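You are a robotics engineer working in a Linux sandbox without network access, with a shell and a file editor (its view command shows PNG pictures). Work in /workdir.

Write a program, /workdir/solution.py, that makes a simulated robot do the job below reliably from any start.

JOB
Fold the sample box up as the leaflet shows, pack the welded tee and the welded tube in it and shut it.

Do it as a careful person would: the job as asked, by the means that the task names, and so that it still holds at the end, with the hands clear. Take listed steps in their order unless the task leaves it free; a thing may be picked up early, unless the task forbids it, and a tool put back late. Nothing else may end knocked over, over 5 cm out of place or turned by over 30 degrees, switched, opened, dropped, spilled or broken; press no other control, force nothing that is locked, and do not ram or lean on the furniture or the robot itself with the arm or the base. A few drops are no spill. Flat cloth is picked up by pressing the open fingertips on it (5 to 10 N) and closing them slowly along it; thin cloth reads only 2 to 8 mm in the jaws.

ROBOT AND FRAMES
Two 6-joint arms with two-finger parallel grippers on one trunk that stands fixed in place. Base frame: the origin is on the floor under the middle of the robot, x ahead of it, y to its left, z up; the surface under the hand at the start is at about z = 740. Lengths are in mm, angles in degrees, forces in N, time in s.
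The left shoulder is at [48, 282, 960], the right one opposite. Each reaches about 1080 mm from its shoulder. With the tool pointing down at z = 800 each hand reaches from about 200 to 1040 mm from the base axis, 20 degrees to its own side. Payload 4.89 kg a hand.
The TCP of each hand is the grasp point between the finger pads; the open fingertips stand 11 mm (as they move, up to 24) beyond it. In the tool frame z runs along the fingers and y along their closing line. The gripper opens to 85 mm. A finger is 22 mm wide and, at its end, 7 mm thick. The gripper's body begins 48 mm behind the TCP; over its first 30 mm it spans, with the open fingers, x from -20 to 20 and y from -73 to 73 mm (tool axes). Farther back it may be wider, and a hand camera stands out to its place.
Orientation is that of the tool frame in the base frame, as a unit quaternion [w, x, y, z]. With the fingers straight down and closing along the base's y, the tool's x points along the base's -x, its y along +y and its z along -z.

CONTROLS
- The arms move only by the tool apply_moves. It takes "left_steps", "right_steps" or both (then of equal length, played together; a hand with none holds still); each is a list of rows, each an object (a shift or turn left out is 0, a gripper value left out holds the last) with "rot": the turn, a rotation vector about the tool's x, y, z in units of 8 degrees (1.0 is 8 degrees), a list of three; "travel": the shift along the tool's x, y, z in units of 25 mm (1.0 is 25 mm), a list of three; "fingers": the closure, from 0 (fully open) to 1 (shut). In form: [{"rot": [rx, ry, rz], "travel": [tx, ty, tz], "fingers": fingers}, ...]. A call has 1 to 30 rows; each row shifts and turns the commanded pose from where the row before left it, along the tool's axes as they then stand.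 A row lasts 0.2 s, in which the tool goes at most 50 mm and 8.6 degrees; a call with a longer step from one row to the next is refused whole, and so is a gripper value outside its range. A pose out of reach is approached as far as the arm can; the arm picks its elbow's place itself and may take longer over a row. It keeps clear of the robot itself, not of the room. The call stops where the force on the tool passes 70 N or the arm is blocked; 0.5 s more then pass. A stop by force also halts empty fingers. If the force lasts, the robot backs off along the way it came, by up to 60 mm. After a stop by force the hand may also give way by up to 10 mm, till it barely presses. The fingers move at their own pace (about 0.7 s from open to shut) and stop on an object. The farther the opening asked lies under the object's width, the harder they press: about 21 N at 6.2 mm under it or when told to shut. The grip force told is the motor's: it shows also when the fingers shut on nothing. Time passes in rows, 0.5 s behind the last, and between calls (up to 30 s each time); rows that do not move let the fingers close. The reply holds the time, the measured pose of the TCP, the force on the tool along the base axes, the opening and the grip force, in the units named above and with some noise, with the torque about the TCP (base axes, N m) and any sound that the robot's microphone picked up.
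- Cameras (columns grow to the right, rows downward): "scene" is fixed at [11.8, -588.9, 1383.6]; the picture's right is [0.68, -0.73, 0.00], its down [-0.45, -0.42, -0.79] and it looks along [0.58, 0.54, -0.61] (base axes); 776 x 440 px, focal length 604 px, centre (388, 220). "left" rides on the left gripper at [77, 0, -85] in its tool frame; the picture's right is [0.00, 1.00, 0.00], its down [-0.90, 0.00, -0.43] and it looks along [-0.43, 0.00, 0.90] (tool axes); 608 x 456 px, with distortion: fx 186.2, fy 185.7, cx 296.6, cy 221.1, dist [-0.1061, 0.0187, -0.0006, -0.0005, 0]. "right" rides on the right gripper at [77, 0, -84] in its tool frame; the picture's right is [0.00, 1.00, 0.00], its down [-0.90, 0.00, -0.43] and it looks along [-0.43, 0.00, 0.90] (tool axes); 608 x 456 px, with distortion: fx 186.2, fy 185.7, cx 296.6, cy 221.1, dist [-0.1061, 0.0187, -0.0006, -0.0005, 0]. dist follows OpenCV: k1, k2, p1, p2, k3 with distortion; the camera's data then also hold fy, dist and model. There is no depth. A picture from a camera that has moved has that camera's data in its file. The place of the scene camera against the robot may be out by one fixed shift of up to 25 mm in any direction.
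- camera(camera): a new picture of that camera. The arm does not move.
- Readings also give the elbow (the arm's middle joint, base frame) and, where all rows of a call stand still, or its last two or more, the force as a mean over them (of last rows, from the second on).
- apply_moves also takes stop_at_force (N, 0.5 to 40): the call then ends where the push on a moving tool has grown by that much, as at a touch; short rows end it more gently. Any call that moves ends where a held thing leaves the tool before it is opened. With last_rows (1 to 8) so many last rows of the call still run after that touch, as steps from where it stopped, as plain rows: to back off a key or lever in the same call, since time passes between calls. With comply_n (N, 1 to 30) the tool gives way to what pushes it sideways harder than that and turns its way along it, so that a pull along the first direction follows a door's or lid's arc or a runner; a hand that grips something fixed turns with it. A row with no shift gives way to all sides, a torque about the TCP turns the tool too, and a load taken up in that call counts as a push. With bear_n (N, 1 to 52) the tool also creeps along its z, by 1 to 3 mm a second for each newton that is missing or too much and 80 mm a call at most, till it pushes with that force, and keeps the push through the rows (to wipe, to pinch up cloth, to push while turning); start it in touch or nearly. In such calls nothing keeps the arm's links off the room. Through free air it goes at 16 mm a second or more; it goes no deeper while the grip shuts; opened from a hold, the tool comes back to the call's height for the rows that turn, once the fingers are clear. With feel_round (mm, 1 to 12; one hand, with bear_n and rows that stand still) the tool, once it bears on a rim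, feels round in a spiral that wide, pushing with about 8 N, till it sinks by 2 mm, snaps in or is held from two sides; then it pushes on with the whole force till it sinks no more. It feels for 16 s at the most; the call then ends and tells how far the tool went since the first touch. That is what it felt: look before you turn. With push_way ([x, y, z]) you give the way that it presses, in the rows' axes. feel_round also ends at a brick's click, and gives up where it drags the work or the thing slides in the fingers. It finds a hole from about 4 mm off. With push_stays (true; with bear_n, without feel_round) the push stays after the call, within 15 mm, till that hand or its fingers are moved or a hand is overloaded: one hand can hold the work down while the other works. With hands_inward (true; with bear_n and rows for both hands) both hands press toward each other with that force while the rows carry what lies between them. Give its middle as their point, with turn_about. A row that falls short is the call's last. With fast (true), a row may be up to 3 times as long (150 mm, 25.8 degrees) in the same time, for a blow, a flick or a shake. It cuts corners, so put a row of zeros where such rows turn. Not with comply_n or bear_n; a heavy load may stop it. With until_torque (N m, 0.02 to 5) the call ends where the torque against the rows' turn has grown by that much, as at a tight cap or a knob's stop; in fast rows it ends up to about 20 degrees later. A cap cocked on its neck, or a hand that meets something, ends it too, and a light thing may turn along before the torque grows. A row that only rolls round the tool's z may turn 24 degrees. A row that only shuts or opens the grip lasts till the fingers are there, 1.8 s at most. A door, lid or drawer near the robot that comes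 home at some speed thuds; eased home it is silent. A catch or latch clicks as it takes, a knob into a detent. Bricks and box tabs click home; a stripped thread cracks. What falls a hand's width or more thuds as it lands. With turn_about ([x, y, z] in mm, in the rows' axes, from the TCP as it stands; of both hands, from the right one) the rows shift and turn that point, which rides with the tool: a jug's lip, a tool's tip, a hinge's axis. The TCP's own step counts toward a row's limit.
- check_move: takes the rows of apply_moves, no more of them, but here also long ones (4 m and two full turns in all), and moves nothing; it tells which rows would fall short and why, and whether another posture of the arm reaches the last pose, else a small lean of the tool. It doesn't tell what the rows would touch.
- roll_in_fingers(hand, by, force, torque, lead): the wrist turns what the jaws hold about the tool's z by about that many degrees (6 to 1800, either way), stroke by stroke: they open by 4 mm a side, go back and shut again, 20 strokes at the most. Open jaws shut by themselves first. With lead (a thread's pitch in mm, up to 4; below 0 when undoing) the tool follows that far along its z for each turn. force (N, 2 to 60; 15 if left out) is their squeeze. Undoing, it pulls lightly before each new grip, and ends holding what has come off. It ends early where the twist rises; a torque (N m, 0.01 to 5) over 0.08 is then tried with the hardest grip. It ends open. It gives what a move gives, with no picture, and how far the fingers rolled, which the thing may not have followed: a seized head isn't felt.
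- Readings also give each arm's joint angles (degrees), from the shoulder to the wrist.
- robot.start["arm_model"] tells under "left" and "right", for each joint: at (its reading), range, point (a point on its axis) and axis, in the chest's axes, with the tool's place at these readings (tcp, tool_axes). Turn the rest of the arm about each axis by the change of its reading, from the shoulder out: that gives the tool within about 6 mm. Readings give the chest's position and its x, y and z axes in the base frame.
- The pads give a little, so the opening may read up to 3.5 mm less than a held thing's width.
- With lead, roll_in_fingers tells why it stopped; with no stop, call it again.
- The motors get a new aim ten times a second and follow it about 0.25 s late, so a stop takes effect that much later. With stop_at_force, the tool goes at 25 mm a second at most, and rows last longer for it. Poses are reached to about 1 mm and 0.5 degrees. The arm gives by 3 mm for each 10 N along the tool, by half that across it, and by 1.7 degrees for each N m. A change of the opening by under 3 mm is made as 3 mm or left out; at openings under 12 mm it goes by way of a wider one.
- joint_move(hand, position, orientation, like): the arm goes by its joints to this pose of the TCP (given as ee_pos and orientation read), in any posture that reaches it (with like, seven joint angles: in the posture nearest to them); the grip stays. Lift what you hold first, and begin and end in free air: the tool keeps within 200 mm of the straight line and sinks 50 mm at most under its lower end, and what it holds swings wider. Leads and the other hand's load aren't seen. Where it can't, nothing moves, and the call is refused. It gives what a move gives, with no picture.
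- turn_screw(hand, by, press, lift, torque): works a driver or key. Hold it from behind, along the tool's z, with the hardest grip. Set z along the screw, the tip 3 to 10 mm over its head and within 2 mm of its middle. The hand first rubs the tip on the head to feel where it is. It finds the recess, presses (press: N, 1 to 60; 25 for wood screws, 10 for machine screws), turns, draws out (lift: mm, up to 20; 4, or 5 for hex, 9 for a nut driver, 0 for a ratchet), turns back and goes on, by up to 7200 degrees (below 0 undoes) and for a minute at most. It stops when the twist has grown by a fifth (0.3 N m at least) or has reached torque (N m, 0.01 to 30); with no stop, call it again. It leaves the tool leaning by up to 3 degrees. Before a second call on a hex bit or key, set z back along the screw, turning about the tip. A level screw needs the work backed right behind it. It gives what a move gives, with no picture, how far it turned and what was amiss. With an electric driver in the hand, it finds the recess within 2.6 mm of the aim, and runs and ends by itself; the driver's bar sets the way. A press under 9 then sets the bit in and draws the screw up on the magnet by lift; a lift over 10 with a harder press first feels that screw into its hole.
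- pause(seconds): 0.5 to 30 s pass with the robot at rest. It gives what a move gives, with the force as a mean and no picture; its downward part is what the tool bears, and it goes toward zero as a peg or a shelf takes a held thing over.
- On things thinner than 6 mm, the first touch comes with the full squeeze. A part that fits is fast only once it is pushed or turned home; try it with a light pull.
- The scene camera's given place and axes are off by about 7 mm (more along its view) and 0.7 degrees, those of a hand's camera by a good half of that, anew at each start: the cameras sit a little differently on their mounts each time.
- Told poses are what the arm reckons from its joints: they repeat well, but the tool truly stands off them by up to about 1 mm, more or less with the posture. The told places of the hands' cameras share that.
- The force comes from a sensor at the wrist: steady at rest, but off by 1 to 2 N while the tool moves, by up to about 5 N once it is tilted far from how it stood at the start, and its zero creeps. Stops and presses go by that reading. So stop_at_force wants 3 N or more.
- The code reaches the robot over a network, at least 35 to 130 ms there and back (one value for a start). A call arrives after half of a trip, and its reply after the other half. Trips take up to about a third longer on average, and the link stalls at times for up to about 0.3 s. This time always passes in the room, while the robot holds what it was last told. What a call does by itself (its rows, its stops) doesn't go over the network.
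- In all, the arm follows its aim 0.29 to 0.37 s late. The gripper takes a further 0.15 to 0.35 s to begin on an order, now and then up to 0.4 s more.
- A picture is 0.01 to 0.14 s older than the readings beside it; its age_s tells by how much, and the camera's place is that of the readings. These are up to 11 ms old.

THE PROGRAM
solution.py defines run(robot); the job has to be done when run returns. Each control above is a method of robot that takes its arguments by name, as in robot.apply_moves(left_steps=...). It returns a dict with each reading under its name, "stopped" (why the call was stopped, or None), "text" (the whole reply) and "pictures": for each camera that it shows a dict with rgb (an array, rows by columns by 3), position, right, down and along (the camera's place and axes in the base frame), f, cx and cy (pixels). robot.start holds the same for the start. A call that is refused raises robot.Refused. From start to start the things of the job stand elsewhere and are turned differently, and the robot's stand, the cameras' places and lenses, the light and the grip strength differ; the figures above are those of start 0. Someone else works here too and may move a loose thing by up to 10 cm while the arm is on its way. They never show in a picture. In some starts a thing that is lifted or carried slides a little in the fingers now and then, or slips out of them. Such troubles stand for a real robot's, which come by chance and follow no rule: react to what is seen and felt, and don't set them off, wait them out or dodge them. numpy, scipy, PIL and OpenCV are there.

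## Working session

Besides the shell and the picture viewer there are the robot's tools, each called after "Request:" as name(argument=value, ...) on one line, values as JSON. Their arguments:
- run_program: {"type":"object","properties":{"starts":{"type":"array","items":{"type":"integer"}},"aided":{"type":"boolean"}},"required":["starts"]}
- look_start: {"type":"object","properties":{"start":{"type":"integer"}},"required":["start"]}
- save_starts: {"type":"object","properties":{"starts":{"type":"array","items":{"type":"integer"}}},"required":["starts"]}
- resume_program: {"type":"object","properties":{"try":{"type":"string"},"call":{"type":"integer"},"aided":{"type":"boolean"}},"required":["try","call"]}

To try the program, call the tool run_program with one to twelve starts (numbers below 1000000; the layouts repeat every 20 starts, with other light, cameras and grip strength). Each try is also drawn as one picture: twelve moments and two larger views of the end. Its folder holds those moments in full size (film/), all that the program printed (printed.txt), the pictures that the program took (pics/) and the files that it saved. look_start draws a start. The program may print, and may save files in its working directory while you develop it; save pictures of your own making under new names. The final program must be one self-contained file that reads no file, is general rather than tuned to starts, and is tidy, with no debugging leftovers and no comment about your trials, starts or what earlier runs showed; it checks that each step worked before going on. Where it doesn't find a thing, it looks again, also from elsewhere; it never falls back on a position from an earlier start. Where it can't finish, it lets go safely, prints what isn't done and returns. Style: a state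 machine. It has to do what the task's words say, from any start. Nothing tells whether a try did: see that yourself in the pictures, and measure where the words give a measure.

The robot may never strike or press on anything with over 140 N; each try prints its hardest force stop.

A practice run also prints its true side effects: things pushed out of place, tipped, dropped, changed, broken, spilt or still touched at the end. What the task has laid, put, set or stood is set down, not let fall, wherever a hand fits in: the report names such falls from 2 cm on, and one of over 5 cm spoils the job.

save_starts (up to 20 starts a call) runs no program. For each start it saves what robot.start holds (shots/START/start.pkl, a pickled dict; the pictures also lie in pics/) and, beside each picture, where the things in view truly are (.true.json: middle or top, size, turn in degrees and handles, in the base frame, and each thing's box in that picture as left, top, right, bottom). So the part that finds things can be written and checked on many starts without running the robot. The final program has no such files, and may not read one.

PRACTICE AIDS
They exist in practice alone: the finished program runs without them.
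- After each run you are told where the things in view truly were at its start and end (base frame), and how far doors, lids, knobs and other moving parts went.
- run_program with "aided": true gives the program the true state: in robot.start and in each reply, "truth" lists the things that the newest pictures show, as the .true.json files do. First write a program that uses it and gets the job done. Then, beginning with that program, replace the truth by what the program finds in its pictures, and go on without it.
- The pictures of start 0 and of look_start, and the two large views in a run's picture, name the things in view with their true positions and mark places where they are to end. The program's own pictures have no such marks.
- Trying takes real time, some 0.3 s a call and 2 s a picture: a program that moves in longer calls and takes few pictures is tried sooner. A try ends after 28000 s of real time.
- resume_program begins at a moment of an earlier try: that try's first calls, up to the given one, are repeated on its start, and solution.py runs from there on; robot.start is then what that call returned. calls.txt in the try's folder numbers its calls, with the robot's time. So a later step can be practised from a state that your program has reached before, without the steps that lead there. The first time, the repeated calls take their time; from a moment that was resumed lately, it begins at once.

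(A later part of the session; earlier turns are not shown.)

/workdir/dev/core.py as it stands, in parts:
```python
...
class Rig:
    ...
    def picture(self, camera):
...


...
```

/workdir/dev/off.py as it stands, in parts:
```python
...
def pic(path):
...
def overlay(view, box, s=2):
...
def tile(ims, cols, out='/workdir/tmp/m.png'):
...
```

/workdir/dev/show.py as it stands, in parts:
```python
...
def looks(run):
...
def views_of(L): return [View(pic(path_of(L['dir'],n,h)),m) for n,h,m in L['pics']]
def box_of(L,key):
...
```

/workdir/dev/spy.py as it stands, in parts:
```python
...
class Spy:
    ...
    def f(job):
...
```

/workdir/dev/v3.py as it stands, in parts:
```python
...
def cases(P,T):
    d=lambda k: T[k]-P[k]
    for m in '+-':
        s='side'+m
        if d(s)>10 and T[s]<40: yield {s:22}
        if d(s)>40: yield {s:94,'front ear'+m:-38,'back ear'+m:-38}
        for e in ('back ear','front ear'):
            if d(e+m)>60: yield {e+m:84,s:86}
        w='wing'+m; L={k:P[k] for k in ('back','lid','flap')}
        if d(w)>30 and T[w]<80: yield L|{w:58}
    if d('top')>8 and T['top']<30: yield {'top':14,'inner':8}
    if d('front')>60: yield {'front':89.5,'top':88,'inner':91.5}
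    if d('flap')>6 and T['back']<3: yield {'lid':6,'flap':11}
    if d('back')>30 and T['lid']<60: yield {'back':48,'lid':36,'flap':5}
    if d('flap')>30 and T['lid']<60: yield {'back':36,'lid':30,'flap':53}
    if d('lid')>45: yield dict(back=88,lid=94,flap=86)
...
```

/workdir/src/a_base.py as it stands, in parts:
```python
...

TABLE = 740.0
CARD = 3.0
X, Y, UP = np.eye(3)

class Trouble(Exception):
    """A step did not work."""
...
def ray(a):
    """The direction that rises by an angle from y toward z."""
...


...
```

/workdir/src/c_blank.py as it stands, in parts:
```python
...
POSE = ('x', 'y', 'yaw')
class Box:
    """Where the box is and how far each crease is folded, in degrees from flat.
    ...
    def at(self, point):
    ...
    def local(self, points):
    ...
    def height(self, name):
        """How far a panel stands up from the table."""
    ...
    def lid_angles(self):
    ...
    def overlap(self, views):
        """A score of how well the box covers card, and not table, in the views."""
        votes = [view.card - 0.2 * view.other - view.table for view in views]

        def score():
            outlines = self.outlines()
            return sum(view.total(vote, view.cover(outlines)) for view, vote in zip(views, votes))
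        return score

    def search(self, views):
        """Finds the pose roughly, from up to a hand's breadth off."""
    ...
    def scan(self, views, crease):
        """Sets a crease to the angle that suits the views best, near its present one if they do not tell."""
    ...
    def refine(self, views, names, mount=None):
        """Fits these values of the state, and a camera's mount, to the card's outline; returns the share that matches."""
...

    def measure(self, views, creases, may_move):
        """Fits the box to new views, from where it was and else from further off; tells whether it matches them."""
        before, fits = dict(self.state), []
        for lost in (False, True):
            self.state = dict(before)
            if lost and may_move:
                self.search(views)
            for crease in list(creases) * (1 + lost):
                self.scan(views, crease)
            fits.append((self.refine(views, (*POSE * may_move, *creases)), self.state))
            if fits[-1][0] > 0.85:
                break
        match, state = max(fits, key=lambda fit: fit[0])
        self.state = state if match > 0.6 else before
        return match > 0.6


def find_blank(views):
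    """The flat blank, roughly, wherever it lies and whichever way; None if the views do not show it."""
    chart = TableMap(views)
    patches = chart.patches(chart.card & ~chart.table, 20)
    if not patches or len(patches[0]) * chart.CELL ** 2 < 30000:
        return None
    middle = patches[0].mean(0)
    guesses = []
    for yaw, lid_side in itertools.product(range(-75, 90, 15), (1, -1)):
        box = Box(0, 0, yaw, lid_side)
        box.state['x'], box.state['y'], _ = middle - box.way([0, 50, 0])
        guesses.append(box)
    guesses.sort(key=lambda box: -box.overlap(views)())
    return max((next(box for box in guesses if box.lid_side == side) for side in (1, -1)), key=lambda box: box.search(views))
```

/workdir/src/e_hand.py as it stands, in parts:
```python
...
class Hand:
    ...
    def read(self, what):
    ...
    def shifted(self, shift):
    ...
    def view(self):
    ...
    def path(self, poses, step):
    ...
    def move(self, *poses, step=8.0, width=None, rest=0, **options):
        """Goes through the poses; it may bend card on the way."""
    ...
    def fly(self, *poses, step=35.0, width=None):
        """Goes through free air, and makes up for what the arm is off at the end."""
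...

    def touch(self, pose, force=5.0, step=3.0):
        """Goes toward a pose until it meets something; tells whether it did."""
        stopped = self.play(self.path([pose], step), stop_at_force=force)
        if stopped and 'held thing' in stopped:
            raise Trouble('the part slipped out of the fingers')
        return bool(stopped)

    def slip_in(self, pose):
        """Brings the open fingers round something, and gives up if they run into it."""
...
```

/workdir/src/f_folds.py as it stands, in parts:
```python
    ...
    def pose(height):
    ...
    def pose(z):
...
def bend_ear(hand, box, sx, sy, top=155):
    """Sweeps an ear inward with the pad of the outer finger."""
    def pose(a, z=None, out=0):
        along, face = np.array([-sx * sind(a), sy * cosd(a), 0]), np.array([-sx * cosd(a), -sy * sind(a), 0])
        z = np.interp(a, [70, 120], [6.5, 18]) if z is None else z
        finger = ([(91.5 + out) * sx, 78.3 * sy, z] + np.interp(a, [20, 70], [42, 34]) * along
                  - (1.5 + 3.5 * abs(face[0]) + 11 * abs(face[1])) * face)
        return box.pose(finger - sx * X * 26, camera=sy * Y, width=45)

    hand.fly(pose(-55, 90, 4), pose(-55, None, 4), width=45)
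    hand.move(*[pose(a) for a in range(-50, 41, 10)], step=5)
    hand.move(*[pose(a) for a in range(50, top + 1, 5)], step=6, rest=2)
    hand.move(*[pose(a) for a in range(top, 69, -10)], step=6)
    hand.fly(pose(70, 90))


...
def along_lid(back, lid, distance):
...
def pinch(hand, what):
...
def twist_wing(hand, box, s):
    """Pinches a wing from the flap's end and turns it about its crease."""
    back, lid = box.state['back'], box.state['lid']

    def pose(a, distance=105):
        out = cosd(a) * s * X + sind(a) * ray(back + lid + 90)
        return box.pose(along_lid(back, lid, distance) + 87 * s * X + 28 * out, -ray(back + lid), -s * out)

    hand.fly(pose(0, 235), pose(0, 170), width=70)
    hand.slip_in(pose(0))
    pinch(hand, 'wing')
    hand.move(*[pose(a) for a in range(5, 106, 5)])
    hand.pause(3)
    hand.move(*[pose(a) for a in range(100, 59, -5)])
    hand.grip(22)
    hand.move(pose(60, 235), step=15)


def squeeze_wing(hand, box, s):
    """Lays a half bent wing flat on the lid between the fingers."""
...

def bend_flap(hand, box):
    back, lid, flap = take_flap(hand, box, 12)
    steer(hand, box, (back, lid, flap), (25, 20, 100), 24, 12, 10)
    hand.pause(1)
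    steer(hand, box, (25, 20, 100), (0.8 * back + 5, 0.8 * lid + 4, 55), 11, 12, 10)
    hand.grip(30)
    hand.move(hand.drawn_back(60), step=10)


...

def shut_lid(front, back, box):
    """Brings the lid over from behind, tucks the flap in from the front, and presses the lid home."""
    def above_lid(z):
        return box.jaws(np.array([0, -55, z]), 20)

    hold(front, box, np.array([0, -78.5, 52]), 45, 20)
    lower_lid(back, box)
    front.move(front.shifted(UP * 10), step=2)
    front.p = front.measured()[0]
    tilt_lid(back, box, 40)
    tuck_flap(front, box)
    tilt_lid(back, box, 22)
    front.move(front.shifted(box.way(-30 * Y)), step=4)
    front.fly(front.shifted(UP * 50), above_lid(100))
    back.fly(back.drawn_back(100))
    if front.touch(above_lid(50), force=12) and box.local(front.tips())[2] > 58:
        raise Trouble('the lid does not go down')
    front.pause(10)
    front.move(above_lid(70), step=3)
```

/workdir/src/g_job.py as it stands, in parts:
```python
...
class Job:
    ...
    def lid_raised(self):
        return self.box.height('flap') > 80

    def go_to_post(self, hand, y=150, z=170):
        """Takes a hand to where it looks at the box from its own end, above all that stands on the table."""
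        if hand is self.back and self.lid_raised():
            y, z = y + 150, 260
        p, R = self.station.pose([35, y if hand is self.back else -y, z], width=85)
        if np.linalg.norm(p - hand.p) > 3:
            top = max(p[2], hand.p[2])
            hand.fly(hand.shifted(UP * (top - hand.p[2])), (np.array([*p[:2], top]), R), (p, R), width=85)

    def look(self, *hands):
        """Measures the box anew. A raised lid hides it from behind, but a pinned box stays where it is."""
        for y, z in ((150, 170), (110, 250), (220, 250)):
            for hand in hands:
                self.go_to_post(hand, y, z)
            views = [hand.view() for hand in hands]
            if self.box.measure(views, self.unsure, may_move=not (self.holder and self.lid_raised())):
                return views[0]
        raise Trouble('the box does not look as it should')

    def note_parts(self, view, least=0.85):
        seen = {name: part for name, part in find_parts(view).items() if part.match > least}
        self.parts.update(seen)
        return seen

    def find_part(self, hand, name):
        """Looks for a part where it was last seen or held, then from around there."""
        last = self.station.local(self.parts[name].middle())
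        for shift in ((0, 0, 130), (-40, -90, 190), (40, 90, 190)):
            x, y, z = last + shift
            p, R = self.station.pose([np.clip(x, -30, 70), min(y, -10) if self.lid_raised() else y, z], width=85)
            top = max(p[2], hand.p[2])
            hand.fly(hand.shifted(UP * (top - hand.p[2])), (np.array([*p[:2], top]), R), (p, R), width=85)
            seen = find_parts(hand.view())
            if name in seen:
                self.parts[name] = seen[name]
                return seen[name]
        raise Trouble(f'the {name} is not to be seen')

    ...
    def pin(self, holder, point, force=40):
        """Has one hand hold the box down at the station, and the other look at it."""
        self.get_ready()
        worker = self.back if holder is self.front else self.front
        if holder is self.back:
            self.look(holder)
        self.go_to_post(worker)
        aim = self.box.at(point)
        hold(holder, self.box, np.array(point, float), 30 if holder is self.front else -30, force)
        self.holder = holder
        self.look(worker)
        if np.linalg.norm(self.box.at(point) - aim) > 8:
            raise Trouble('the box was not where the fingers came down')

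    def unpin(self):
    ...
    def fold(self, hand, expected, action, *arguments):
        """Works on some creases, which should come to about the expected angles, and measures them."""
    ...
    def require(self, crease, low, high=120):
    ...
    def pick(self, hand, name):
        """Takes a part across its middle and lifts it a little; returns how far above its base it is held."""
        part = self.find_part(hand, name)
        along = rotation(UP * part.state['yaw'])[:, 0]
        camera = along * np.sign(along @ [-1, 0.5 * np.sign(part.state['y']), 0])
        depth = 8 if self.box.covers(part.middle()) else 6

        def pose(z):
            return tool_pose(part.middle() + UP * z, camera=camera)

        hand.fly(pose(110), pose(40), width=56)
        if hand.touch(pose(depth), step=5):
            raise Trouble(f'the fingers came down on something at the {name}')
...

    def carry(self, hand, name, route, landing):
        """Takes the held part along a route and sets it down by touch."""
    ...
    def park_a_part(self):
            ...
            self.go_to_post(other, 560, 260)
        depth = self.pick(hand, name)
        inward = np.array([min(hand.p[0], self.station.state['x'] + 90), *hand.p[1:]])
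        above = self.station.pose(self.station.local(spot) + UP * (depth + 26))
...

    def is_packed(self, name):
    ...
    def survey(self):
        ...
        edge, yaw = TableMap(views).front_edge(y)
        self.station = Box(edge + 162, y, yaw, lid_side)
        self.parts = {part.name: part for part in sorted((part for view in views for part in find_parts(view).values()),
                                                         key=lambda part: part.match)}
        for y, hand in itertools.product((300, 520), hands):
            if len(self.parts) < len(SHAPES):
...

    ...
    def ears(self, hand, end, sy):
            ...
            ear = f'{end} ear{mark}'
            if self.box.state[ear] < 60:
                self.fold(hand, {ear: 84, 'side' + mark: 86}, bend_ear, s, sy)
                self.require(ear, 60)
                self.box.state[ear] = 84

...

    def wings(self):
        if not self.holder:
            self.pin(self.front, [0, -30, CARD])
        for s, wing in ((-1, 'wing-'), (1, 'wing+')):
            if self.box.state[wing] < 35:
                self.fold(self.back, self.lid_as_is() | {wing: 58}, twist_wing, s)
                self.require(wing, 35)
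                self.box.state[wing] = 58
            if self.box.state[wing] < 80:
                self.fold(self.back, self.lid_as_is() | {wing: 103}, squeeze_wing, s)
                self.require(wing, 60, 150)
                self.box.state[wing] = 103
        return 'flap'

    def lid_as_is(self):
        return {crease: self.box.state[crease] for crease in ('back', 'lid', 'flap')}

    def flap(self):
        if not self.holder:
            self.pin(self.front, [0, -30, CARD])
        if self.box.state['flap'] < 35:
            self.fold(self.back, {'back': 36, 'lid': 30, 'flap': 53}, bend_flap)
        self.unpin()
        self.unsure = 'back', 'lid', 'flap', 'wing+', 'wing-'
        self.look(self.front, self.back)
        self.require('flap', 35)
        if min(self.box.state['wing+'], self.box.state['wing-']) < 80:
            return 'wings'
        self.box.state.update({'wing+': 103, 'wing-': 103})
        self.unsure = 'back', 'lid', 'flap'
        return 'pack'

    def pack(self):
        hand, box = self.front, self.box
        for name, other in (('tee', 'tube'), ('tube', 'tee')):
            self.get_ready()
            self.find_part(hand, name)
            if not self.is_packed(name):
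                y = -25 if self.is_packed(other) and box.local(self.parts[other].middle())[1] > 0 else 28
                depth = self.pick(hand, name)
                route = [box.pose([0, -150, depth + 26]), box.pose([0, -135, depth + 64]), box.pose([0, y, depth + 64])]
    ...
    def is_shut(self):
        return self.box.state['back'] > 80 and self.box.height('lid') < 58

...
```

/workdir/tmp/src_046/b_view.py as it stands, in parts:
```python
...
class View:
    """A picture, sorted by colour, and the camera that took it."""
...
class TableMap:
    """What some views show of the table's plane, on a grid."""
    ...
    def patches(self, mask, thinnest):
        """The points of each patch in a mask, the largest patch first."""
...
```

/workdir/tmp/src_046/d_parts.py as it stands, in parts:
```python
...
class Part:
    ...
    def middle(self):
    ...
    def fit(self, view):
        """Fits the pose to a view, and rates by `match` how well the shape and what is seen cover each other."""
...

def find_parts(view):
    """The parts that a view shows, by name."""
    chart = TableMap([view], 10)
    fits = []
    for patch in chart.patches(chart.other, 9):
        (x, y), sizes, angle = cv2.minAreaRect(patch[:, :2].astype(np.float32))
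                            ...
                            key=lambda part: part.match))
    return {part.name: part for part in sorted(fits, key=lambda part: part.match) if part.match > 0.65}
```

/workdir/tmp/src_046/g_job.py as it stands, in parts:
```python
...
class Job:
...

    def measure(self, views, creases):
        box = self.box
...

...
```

View /workdir/tmp/m.png

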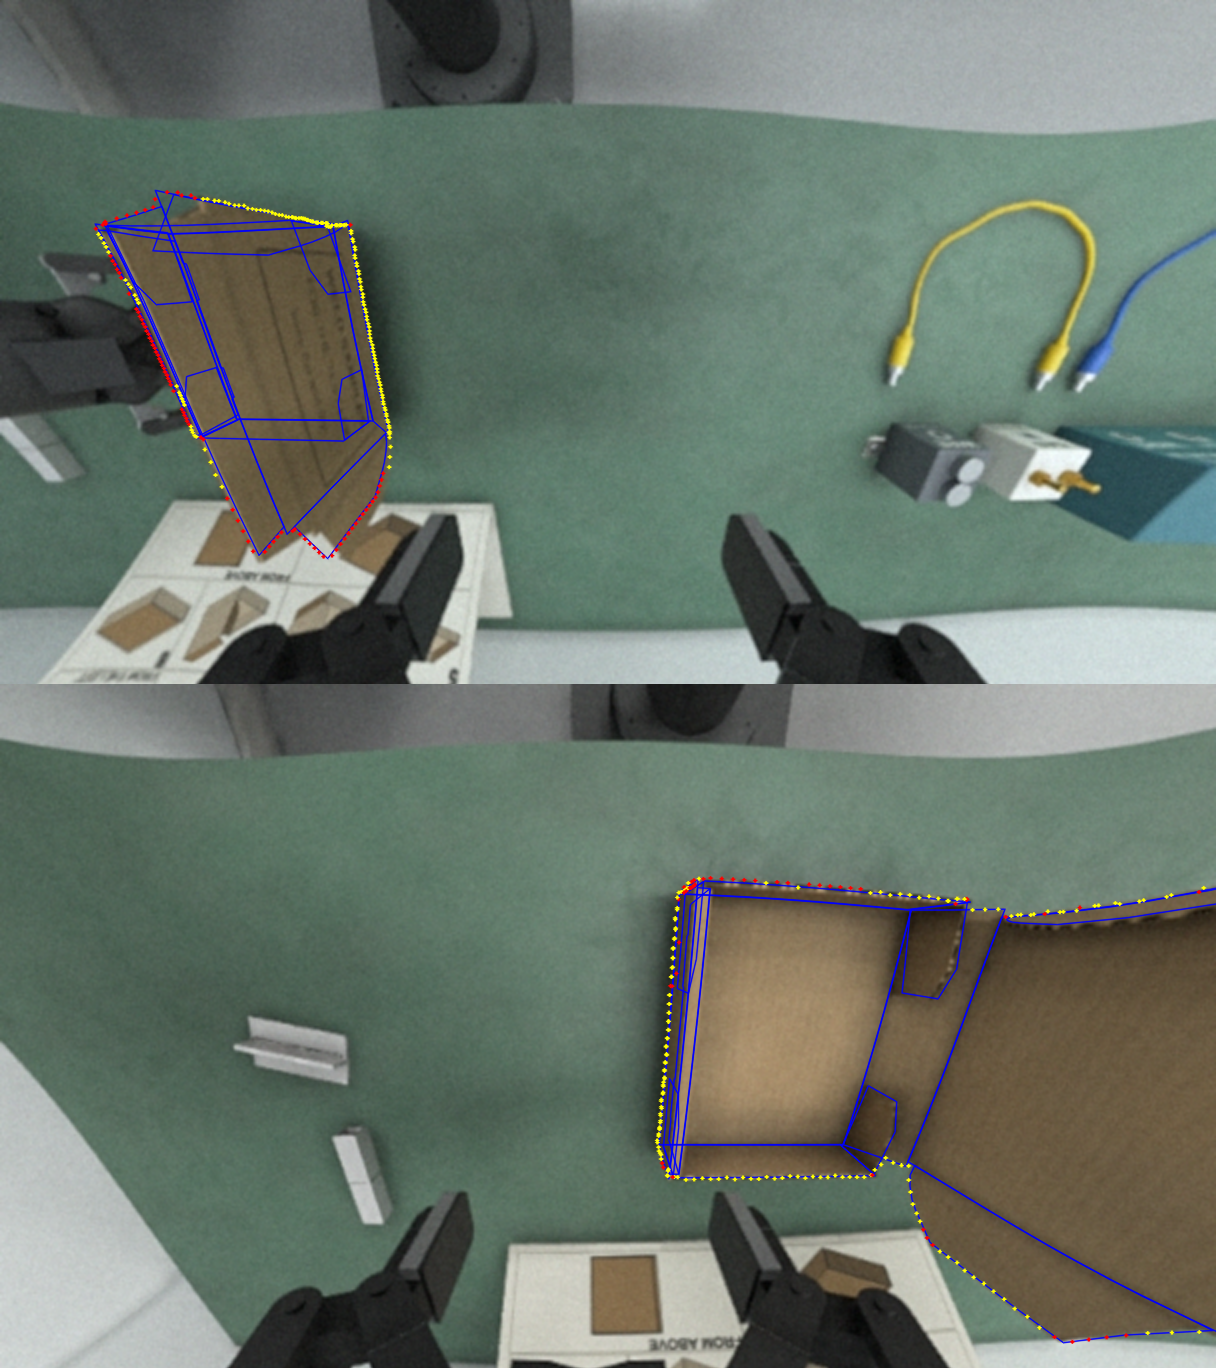

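```bash
cd /workdir; rm -f tmp/m.png; cat > tmp/t.py <<'E'
import sys; sys.path.insert(0,'/workdir/dev')
from show import *
L=[L for L in looks('047_start56') if L['pics'][0][0]==187][0]; v=views_of(L)[0]
a=overlay(v,box_of(L,'after'),1.5)[:480]
m=np.dstack([v.other,v.table,v.card]).astype(np.uint8)*200
v2=View(pic('/workdir/runs/047_start33/pics/040_right.png'),np.zeros(6))
m2=np.dstack([v2.other,v2.table,v2.card]).astype(np.uint8)*200
tile([a[:,:608],m[:320],v2.picture['rgb'][:320,:,::-1],m2[:320]],2)
E
python3 tmp/t.py
```

```text
(no output)
```

View /workdir/tmp/m.png

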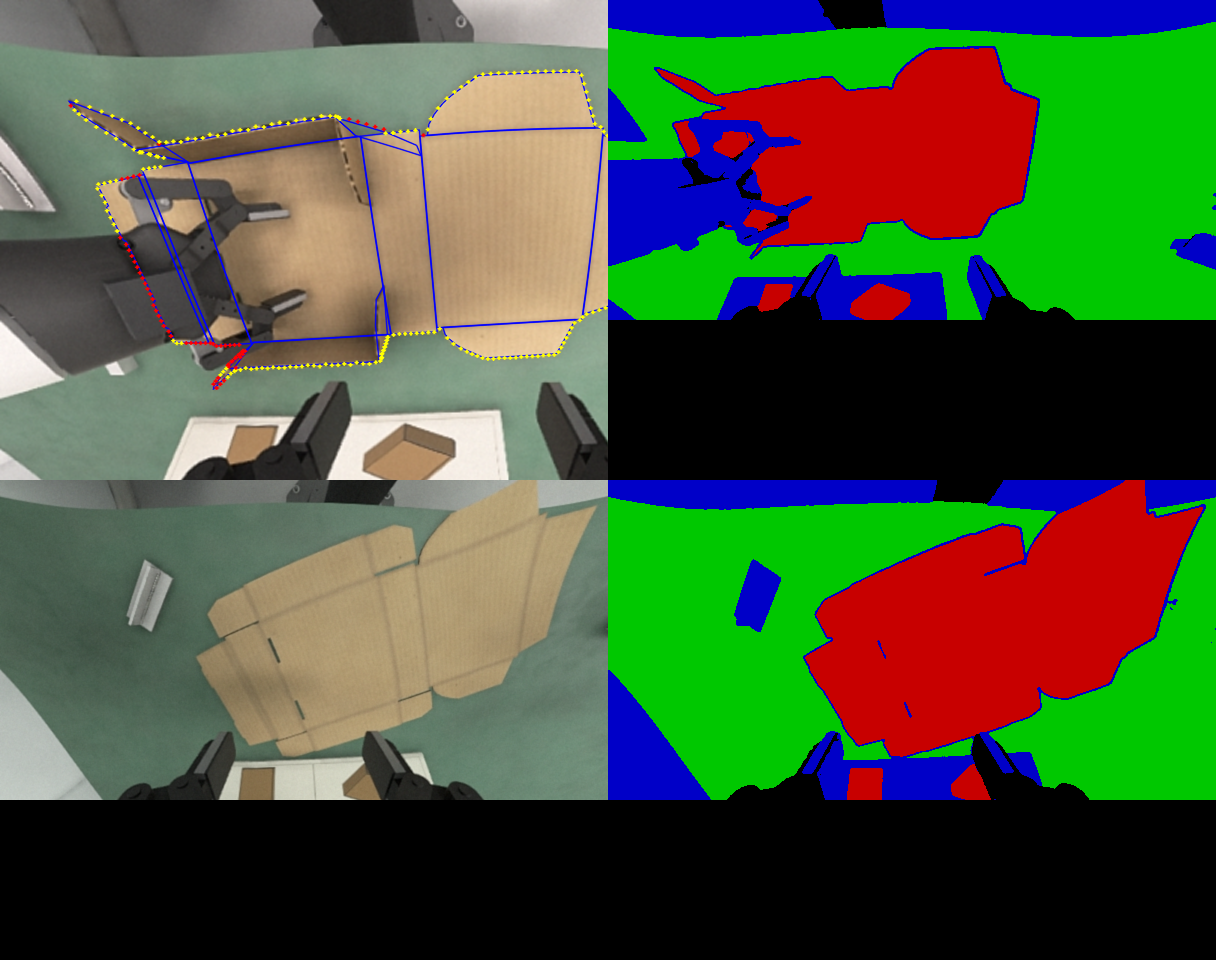

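```bash
cd /workdir; cat > dev/ed.py <<'E'
def sub(path, a, b, n=1):
    path='/workdir/'+path; s=open(path).read(); assert s.count(a)==n, (path, a, s.count(a)); open(path,'w').write(s.replace(a,b))
E
PYTHONPATH=dev python3 - <<'E'
from ed import sub
sub('src/c_blank.py','''        votes = [view.card - 0.2 * view.other - view.table for view in views]
''','''        votes = [cv2.erode(view.card.astype(np.uint8), np.ones((5, 5), np.uint8)) - 0.2 * view.other - view.table for view in views]
''')
s=open('src/c_blank.py').read()
a=s.index("    def measure(self"); b=s.index("def find_blank")
s=s[:a]+'''    def measure(self, views, creases, may_move):
        """Fits the box to new views, as it is expected to be and from further off; tells whether it matches them."""
        expected, score, fits = dict(self.state), self.overlap(views), []
        for effort in range(3):
            self.state = dict(expected)
            if effort == 2 and may_move:
                self.search(views)
            for crease in list(creases) * effort:
                self.scan(views, crease)
            if self.refine(views, (*POSE * may_move, *creases)) > 0.6:
                fits.append((score() - 60 * effort, self.state))
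        self.state = max(fits, key=lambda fit: fit[0])[1] if fits else expected
        return bool(fits)


'''+s[b:]
open('src/c_blank.py','w').write(s)
sub('src/d_parts.py','''def find_parts(view):
    """The parts that a view shows, by name."""
    chart = TableMap([view], 10)
    fits = []
    for patch in chart.patches(chart.other, 9):''','''def find_parts(view, station):
    """The parts that a view shows on the table, by name."""
    chart = TableMap([view], 10)
    on_table = station.local(chart.GRID)[..., 0] > -INSET
    fits = []
    for patch in chart.patches(chart.other & on_table, 9):''')
sub('src/d_parts.py','''    return {part.name: part for part in sorted(fits, key=lambda part: part.match) if part.match > 0.65}''',
'''    fits = [part for part in fits if part.match > 0.65 and station.local(part.middle())[0] > 10 - INSET]
    return {part.name: part for part in sorted(fits, key=lambda part: part.match)}''')
sub('src/d_parts.py','''    on_table = station.local(chart.GRID)[..., 0] > -INSET
''','')
sub('src/d_parts.py','chart.other & on_table','chart.other')
sub('src/a_base.py','''TABLE = 740.0
CARD = 3.0
''','''TABLE = 740.0   # the height of the table's top
CARD = 3.0      # the card's thickness
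INSET = 162.0   # how far from the table's edge the box is folded: a finger fits on either side of the flat blank
''')
sub('src/g_job.py','Box(edge + 162,','Box(edge + INSET,')
sub('src/g_job.py','find_parts(view).items()','find_parts(view, self.station).items()')
sub('src/g_job.py','find_parts(hand.view())','find_parts(hand.view(), self.station)')
sub('src/g_job.py','''        self.parts = {part.name: part for part in sorted((part for view in views for part in find_parts(view).values()),
                                                         key=lambda part: part.match)}
''','''        seen = [part for view in views for part in find_parts(view, self.station).values()]
        self.parts = {part.name: part for part in sorted(seen, key=lambda part: part.match)}
''')
sub('src/g_job.py',"self.box.height('lid') < 58","self.box.height('lid') < 63")
sub('src/g_job.py','''self.require(ear, 60)''','''self.require(ear, 40)''')
sub('src/g_job.py','''if self.box.state[ear] < 60:''','''if self.box.state[ear] < 40:''')
sub('src/g_job.py','self.lid_as_is() | {wing: 58}','{wing: 58} | self.lid_as_is()')
sub('src/g_job.py','self.lid_as_is() | {wing: 103}','{wing: 103} | self.lid_as_is()')
sub('src/f_folds.py','''    def pose(a, z=None, out=0):''','''    def pose(a, z=None):''')
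sub('src/f_folds.py','[(91.5 + out) * sx,','[91.5 * sx,')
sub('src/f_folds.py','''    hand.fly(pose(-55, 90, 4), pose(-55, None, 4), width=45)
    hand.move(*[pose(a) for a in range(-50, 41, 10)], step=5)''','''    hand.fly(pose(-50, 70), width=45)
    hand.move(pose(-50), step=15)
    hand.move(*[pose(a) for a in range(-40, 41, 10)], step=5)''')
E
cat > dev/v4.py <<'E'
"""replay recorded looks with the present measure(); print the ones that are off"""
import sys; sys.path.insert(0,'/workdir/dev')
from show import *
def lid_err(b,T):
    t=Box(0,0,0,b.lid_side); t.state.update(T); s=b.state
    e=t.local(b.at(along_lid(s['back'],s['lid'],108)))-along_lid(T['back'],T['lid'],108)
    return e@ray(T['back']+T['lid']+90)
for run in sys.argv[1:]:
    n=0
    for L in looks(run):
        T=L['truth']; b=box_of(L,'before'); cr=L['creases']; up=T['back']>20
        if up and L['held']:
            cr=sorted(cr,key=lambda k:'wing' not in k)
            for k in ('back','lid','flap'):
                if any('wing' in c for c in cr): b.state[k]=T[k]+2
        ok=b.measure(views_of(L),cr,not(up and L['held'])); s=b.state; n+=1
        bad=[k for k in cr if abs(s[k]-T[k])>(15 if 'ear' in k or 'wing' in k else 8)]+[k for k in 'xy' if abs(s[k]-T[k])>3]+['yaw']*bool(abs(s['yaw']-T['yaw'])>1.2)
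        e=lid_err(b,T)
        if bad or not ok or abs(e)>4 or T['lid']>80: print(run[-2:],L['pics'][0][0],len(L['pics']),'held'*L['held'],'' if ok else 'FAIL',' '.join('%s=%.0f(%.0f)'%(k,s[k],T[k]) for k in bad),'n%.1f'%e,'h%.0f'%b.height('lid'))
    print(run,n,'looks')
E
python3 dev/v4.py 047_start27 047_start51 047_start56; sed -i 's/yield L|{w:58}/yield {w:58}|L/' dev/v3.py; python3 dev/v3.py 046_start14 | cut -c1-110
```

```text
27 199 1 held  back ear+=67(84) n0.0 h2
27 336 1 held  flap=-23(4) n10.2 h189
27 365 1   flap=-25(0) wing+=46(20) n-0.5 h189
27 399 1   flap=-21(0) wing+=43(19) n-2.1 h190
27 404 1 held  flap=-13(0) n4.8 h189
047_start27 41 looks
51 259 1 held  x=567(571) n-0.3 h2
51 318 1 held  flap=-15(4) n6.3 h186
51 329 1 held  wing+=35(59) n-2.1 h187
51 336 1   flap=-19(1) n-1.8 h186
51 340 1 held  wing+=35(59) n-1.2 h186
51 350 1 held FAIL y=14(17) yaw=-2(2) n12.6 h190
51 352 1 held  wing+=22(50) flap=9(1) y=14(17) yaw=-2(2) n-4.5 h182
51 359 1   wing+=30(50) n-3.1 h184
51 455 2    n8.3 h51
51 464 1   flap=67(86) n-8.9 h60
51 466 2   flap=67(86) n-9.5 h61
51 487 2    n7.4 h51
51 496 1   flap=67(84) n-9.2 h60
51 498 2   flap=67(84) n-9.9 h61
51 519 2    n9.7 h51
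047_start51 54 looks
56 196 1   back ear-=21(84) n-0.0 h2
56 201 1 held  back ear-=45(84) n0.0 h2
56 341 1 held  flap=-5(6) n3.4 h190
56 375 1 held  flap=61(53) n-0.1 h181
56 462 2    n10.4 h51
56 471 1   flap=69(86) n-7.9 h58
56 473 2   flap=68(86) n-8.4 h59
56 494 2    n9.3 h51
56 503 1   flap=69(84) n-9.5 h60
56 505 2   flap=69(84) n-8.9 h59
56 527 2    n-9.0 h59
047_start56 53 looks
14 115 side- | 23(22) | -6(0)
14 123 side-,fear-,bear- | 96(94) -39(-39) -39(-39) | 24(22) -0(0) 1(0)
14 155 side+ | 30(28) | 0(0)
14 163 side+,fear+,bear+ | 95(93) -35(-36) -36(-36) | 28(28) 2(0) -6(0)
14 186 bear+,side+ | 71(84) 83(82) | -35(-36) 94(93)
14 186 bear-,side- | 82(83) 85(84) | -39(-39) 96(94)
14 208 fear+,side+ | 84(82) 88(86) | -35(-36) 83(82)
14 208 fear-,side- | 85(82) 89(87) | -39(-39) 85(84)
14 218 top,inner | 17(17) 3(4) | 3(-0) -1(-0)
14 253 front,top,inner | 90(89) 89(88) 92(91) | 3(1) -0(17) 19(4)
14 272 lid,flap | 6(6) 10(11) | 0(-0) -1(0)
14 286 back,lid,flap | 47(48) 37(36) 11(9) | -0(0) 7(6) 7(11)
14 297 wing-,back,lid,flap | 59(58) 47(48) 37(36) 9(7) | -1(0) 47(48) 37(36) 10(9)
14 320 wing+,back,lid,flap | 57(59) 45(45) 37(35) -5(1) | 3(0) 44(45) 36(36) 13(7)
14 343 back,lid,flap | 38(39) 33(31) 52(53) | 43(43) 36(35) 42(5)
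```

```bash
cd /workdir; rm -f tmp/m.png; cat > tmp/t.py <<'E'
import sys; sys.path.insert(0,'/workdir/dev')
from show import *
ims=[]
for run,n in (('047_start27',336),('047_start51',350)):
    L=[L for L in looks(run) if L['pics'][0][0]==n][0]; v=views_of(L)[0]
    b=box_of(L,'truth'); ims.append(overlay(v,b,2.2)[150:700,:600]); print(L['truth']['yaw'],L['before']['yaw'], b.refine([v],('back','lid','flap')), b.lid_angles(), [L['truth'][k] for k in ('back','lid','flap')])
tile(ims,2)
E
python3 tmp/t.py; sed -n '/== back_wall/,$p' runs/047_start51/brief.txt | cut -c1-150 | head -16
```

```text
-1.0 -0.7765225279199609 0.6761904761904762 (np.float64(43.564600455981164), np.float64(36.83673796525052), np.float64(0.6045907161992718)) [44.8, 35.0, 4.2]
2.0 -1.6855852323616916 0.9070796460176991 (np.float64(46.790746468969076), np.float64(30.420542841624652), np.float64(-0.008416093075939535)) [46.9, 30.5, 0.9]
== back_wall #259 642s
#264 652s look F q0.86 567,18/-2.4 x-2.4 y-0.4 yaw-0.4 
#269 664s look B q0.84 570,18/-1.9 x+1.1 y+0.3 yaw+0.1 
#279 690s look B q0.88 570,17/-1.9 x+0.5 y+0.2 yaw+0.1 lid=7(6) flap=9(11)
#294 750s look B q0.82 570,17/-1.9 x-0.5 y+0.2 yaw+0.1 back=47(48) lid=31(31) flap=9(9)
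== wings #294 750s
#305 780s look B q0.81 570,17/-1.9 x-1.5 y+0.2 yaw+0.1 back=47(47) lid=31(31) flap=5(4) wing-=61(58)
#310 791s fold.squeeze_wing l tip -82 130 141 F -1 -0 -1 w28 oF -2 0 40 | wing-=119 ['stopped in row 4 (left hand): the held thing left the tool; the 
#318 820s look B q0.71 570,17/-1.9 x-2.5 y+0.2 yaw+0.1 back=43(44) lid=36(32) flap=-14(4) wing-=120(103)
#329 850s look B q0.75 570,17/-1.9 x-2.5 y+0.2 yaw+0.1 back=46(46) lid=38(34) flap=-19(1) wing+=30(59)
#329 TROUBLE the crease of the wing stands at 30 degrees
#332 854s back_off.retreat r tip -1 -26 9 F 1 -1 3 w67 oF 0 1 0 | @572,14,741/-2/0 ['stopped in row 3 (right hand): the held thing left the tool; the 
== wings #334 858s
#336 862s look F q0.82 570,14/-1.7 x-2.1 y-0.4 yaw+0.3 back=45(46) lid=33(33) flap=-19(1) wing+=53(59)
#340 874s look B q0.80 570,14/-1.7 x-2.1 y-0.4 yaw+0.3 back=45(46) lid=36(33) flap=-15(1) wing+=31(59)
#350 903s look B q0.52 FAIL 570,14/-1.7 x-0.1 y-3.4 yaw-3.7 back=45(47) lid=36(30) flap=-15(1) wing+=58(50)
```

View /workdir/tmp/m.png

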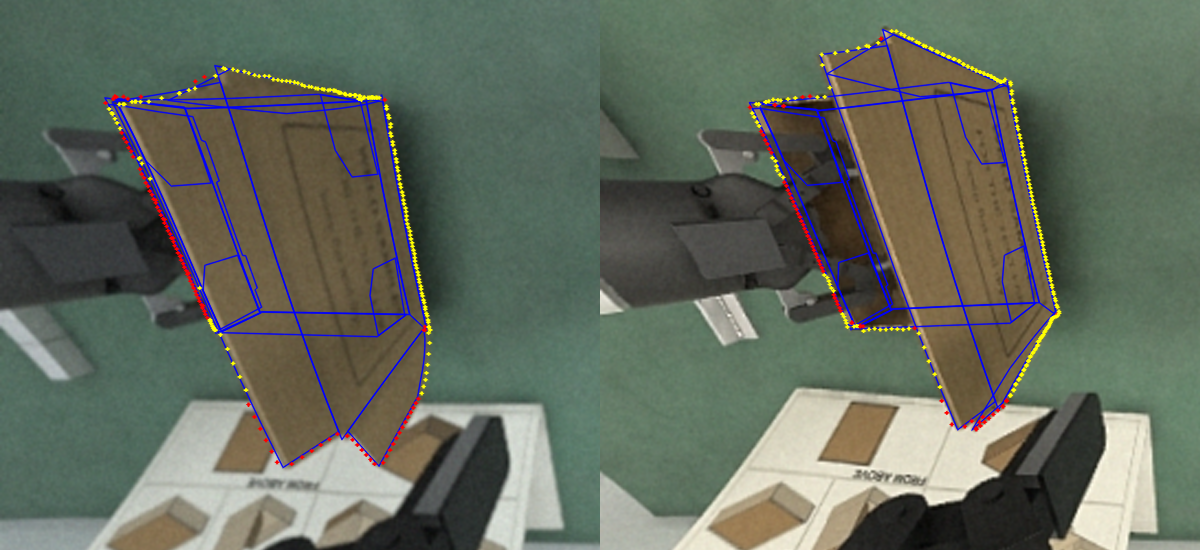

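```bash
cd /workdir; cat > tmp/t.py <<'E'
import sys; sys.path.insert(0,'/workdir/dev')
from show import *
rng=np.random.default_rng(1)
for run in ('047_start27','047_start51'):
    Ls=looks(run)
    for A,B in zip(Ls,Ls[1:]):
        T=B['truth']
        if T['back']>20 and T['flap']<30 and not A['held'] and B['held']:
            for w in (103,58,0):
                b=box_of(B,'truth'); b.state['wing+']=w
                for k in ('back','lid','flap'): b.state[k]+=rng.uniform(-5,5)
                cr=('wing+','back','lid','flap'); ok=b.measure(views_of(A)+views_of(B),cr,True)
                print(run[-2:],A['pics'][0][0],ok,' '.join('%s=%.0f(%.0f)'%(k,b.state[k],T[k]) for k in POSE+cr))
E
python3 tmp/t.py
```

```text
27 365 True x=528(528) y=-43(-43) yaw=-0(0) wing+=18(20) back=46(47) lid=36(34) flap=-1(0)
27 365 True x=528(528) y=-43(-43) yaw=-0(0) wing+=18(20) back=46(47) lid=35(34) flap=0(0)
27 365 True x=528(528) y=-43(-43) yaw=-0(0) wing+=18(20) back=46(47) lid=35(34) flap=-0(0)
27 399 True x=529(529) y=-49(-49) yaw=-0(0) wing+=18(19) back=46(47) lid=37(36) flap=-0(0)
27 399 True x=529(529) y=-49(-49) yaw=-0(0) wing+=18(19) back=46(47) lid=37(36) flap=-0(0)
27 399 True x=529(529) y=-49(-49) yaw=-0(0) wing+=18(19) back=46(47) lid=37(36) flap=-0(0)
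51 336 True x=572(572) y=14(14) yaw=-2(-2) wing+=62(59) back=46(46) lid=33(33) flap=-0(1)
51 336 True x=572(572) y=14(14) yaw=-2(-2) wing+=60(59) back=46(46) lid=33(33) flap=-0(1)
51 336 True x=572(572) y=14(14) yaw=-2(-2) wing+=62(59) back=46(46) lid=33(33) flap=-0(1)
51 359 True x=570(570) y=12(12) yaw=2(2) wing+=56(50) back=45(46) lid=31(30) flap=-1(1)
51 359 True x=570(570) y=12(12) yaw=2(2) wing+=54(50) back=45(46) lid=31(30) flap=-1(1)
51 359 True x=570(570) y=12(12) yaw=2(2) wing+=55(50) back=45(46) lid=31(30) flap=-1(1)
```

```bash
cd /workdir; PYTHONPATH=dev python3 - <<'E'
from ed import sub
sub('src/c_blank.py','def measure(self, views, creases, may_move):','def measure(self, views, creases):')
sub('src/c_blank.py','if effort == 2 and may_move:','if effort == 2:')
sub('src/c_blank.py','(*POSE * may_move, *creases)','POSE + creases')
J='src/g_job.py'
sub(J,"""        return self.box.height('flap') > 80
""","""        return 'back' in self.unsure
""")
sub(J,'''    def look(self, *hands):
        """Measures the box anew. A raised lid hides it from behind, but a pinned box stays where it is."""
        for y, z in ((150, 170), (110, 250), (220, 250)):
            for hand in hands:
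                self.go_to_post(hand, y, z)
            views = [hand.view() for hand in hands]
            if self.box.measure(views, self.unsure, may_move=not (self.holder and self.lid_raised())):
''','''    def look(self, hand):
        """Measures the box anew. With the lid raised it takes both hands' cameras to see all of it."""
        hands = [hand]
        if self.lid_raised():
            self.unpin()
            hands = [self.front, self.back]
        for y, z in ((150, 170), (110, 250), (220, 250)):
            for hand in hands:
                self.go_to_post(hand, y, z)
            views = [hand.view() for hand in hands]
            if self.box.measure(views, self.unsure):
''')
sub(J,'''        last = self.station.local(self.parts[name].middle())
        for shift in ((0, 0, 130), (-40, -90, 190), (40, 90, 190)):
            x, y, z = last + shift
            p, R = self.station.pose([np.clip(x, -30, 70), min(y, -10) if self.lid_raised() else y, z], width=85)
            top = max(p[2], hand.p[2])
            hand.fly(hand.shifted(UP * (top - hand.p[2])), (np.array([*p[:2], top]), R), (p, R), width=85)
''','''        last = self.station.local(self.parts[name].middle())
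        limit = self.station.local(self.box.at(-10 * Y))[1] if self.lid_raised() else np.inf
        for shift in ((0, 0, 130), (-40, -90, 190), (40, 90, 190)):
            x, y, z = last + shift
            hand.hop(self.station.pose([np.clip(x, -30, 70), min(y, limit), z], width=85))
''')
sub(J,'''        p, R = self.station.pose([35, y if hand is self.back else -y, z], width=85)
        if np.linalg.norm(p - hand.p) > 3:
            top = max(p[2], hand.p[2])
            hand.fly(hand.shifted(UP * (top - hand.p[2])), (np.array([*p[:2], top]), R), (p, R), width=85)
''','''        hand.hop(self.station.pose([35, y if hand is self.back else -y, z], width=85))
''')
sub('src/e_hand.py','''    def touch(self''','''    def hop(self, pose):
        """Goes to a pose with the fingers open: up first, then across, then down."""
        p, R = pose
        top = max(p[2], self.p[2])
        if np.linalg.norm(p - self.p) > 3:
            self.fly(self.shifted(UP * (top - self.p[2])), (np.array([*p[:2], top]), R), pose, width=85)

    def touch(self''')
sub(J,'''        self.holder = holder
        self.look(worker)
''','''        self.holder = holder
        if not self.lid_raised():
            self.look(worker)
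''')
sub(J,'''        part = self.find_part(hand, name)
        along''','''        part = self.parts[name]
        along''')
sub(J,'''        depth = self.pick(hand, name)
        inward''','''        self.find_part(hand, name)
        depth = self.pick(hand, name)
        inward''')
s=open(J).read()
a=s.index("    def wings(self)")
s=s[:a]+'''    def wings(self):
        for s, wing in ((-1, 'wing-'), (1, 'wing+')):
            if self.box.state[wing] < 80:
                self.pin(self.front, [0, -30, CARD])
                back, lid, flap = self.box.lid_angles()
                self.fold(self.back, {wing: 103, 'back': back - 3, 'lid': lid, 'flap': flap}, bend_wing, s)
                self.require(wing, 80, 150)
                self.box.state[wing] = 103
                self.unsure = 'back', 'lid', 'flap'
        return 'flap'

    def flap(self):
        if self.box.state['flap'] < 35:
            self.pin(self.front, [0, -30, CARD])
            self.fold(self.back, {'flap': 53, 'back': 37, 'lid': 30}, bend_flap)
            self.require('flap', 35)
        return 'pack'

    def pack(self):
        hand, box = self.front, self.box
        for name, other in (('tee', 'tube'), ('tube', 'tee')):
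            self.look(hand)
            self.find_part(hand, name)
            if not self.is_packed(name):
                y = -25 if self.is_packed(other) and box.local(self.parts[other].middle())[1] > 0 else 28
                depth = self.pick(hand, name)
                route = [box.pose([0, -150, depth + 26]), box.pose([0, -135, depth + 64]), box.pose([0, y, depth + 64])]
                self.carry(hand, name, route, box.pose([0, y, depth - 5]))
        self.look(hand)
        for name in self.parts:
            self.find_part(hand, name)
            if not self.is_packed(name):
                raise Trouble(f'the {name} is not in the box')
        return 'shut'

    def is_shut(self):
        return self.box.state['back'] > 80 and self.box.height('lid') < 66

    def shut(self):
        self.look(self.front)
        if not self.is_shut():
            self.fold(self.front, {'back': 88, 'lid': 94, 'flap': 86}, shut_lid, self.back)
        if not self.is_shut():
            raise Trouble('the lid does not stay down')
        return 'done'
'''
open(J,'w').write(s)
F='src/f_folds.py'
sub(F,'def shut_lid(front, back, box):','def shut_lid(front, box, back):')
sub(F,'''    hand.fly(pose(0, 235), pose(0, 170), width=70)
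    hand.slip_in(pose(0))
    pinch(hand, 'wing')
    hand.move(*[pose(a) for a in range(5, 106, 5)])
''','''    start = np.clip(box.state['wing+' if s > 0 else 'wing-'], 0, 70)
    hand.fly(pose(start, 235), pose(start, 170), width=70)
    hand.slip_in(pose(start))
    pinch(hand, 'wing')
    hand.move(*[pose(a) for a in np.linspace(start, 105, 22)[1:]])
''')
sub(F,'''def bend_flap(hand, box):''','''def bend_wing(hand, box, s):
    twist_wing(hand, box, s)
    squeeze_wing(hand, box, s)


def bend_flap(hand, box):''')
E
dev/b.sh dbg "LIMIT=3"
```

```text
(no output)
```

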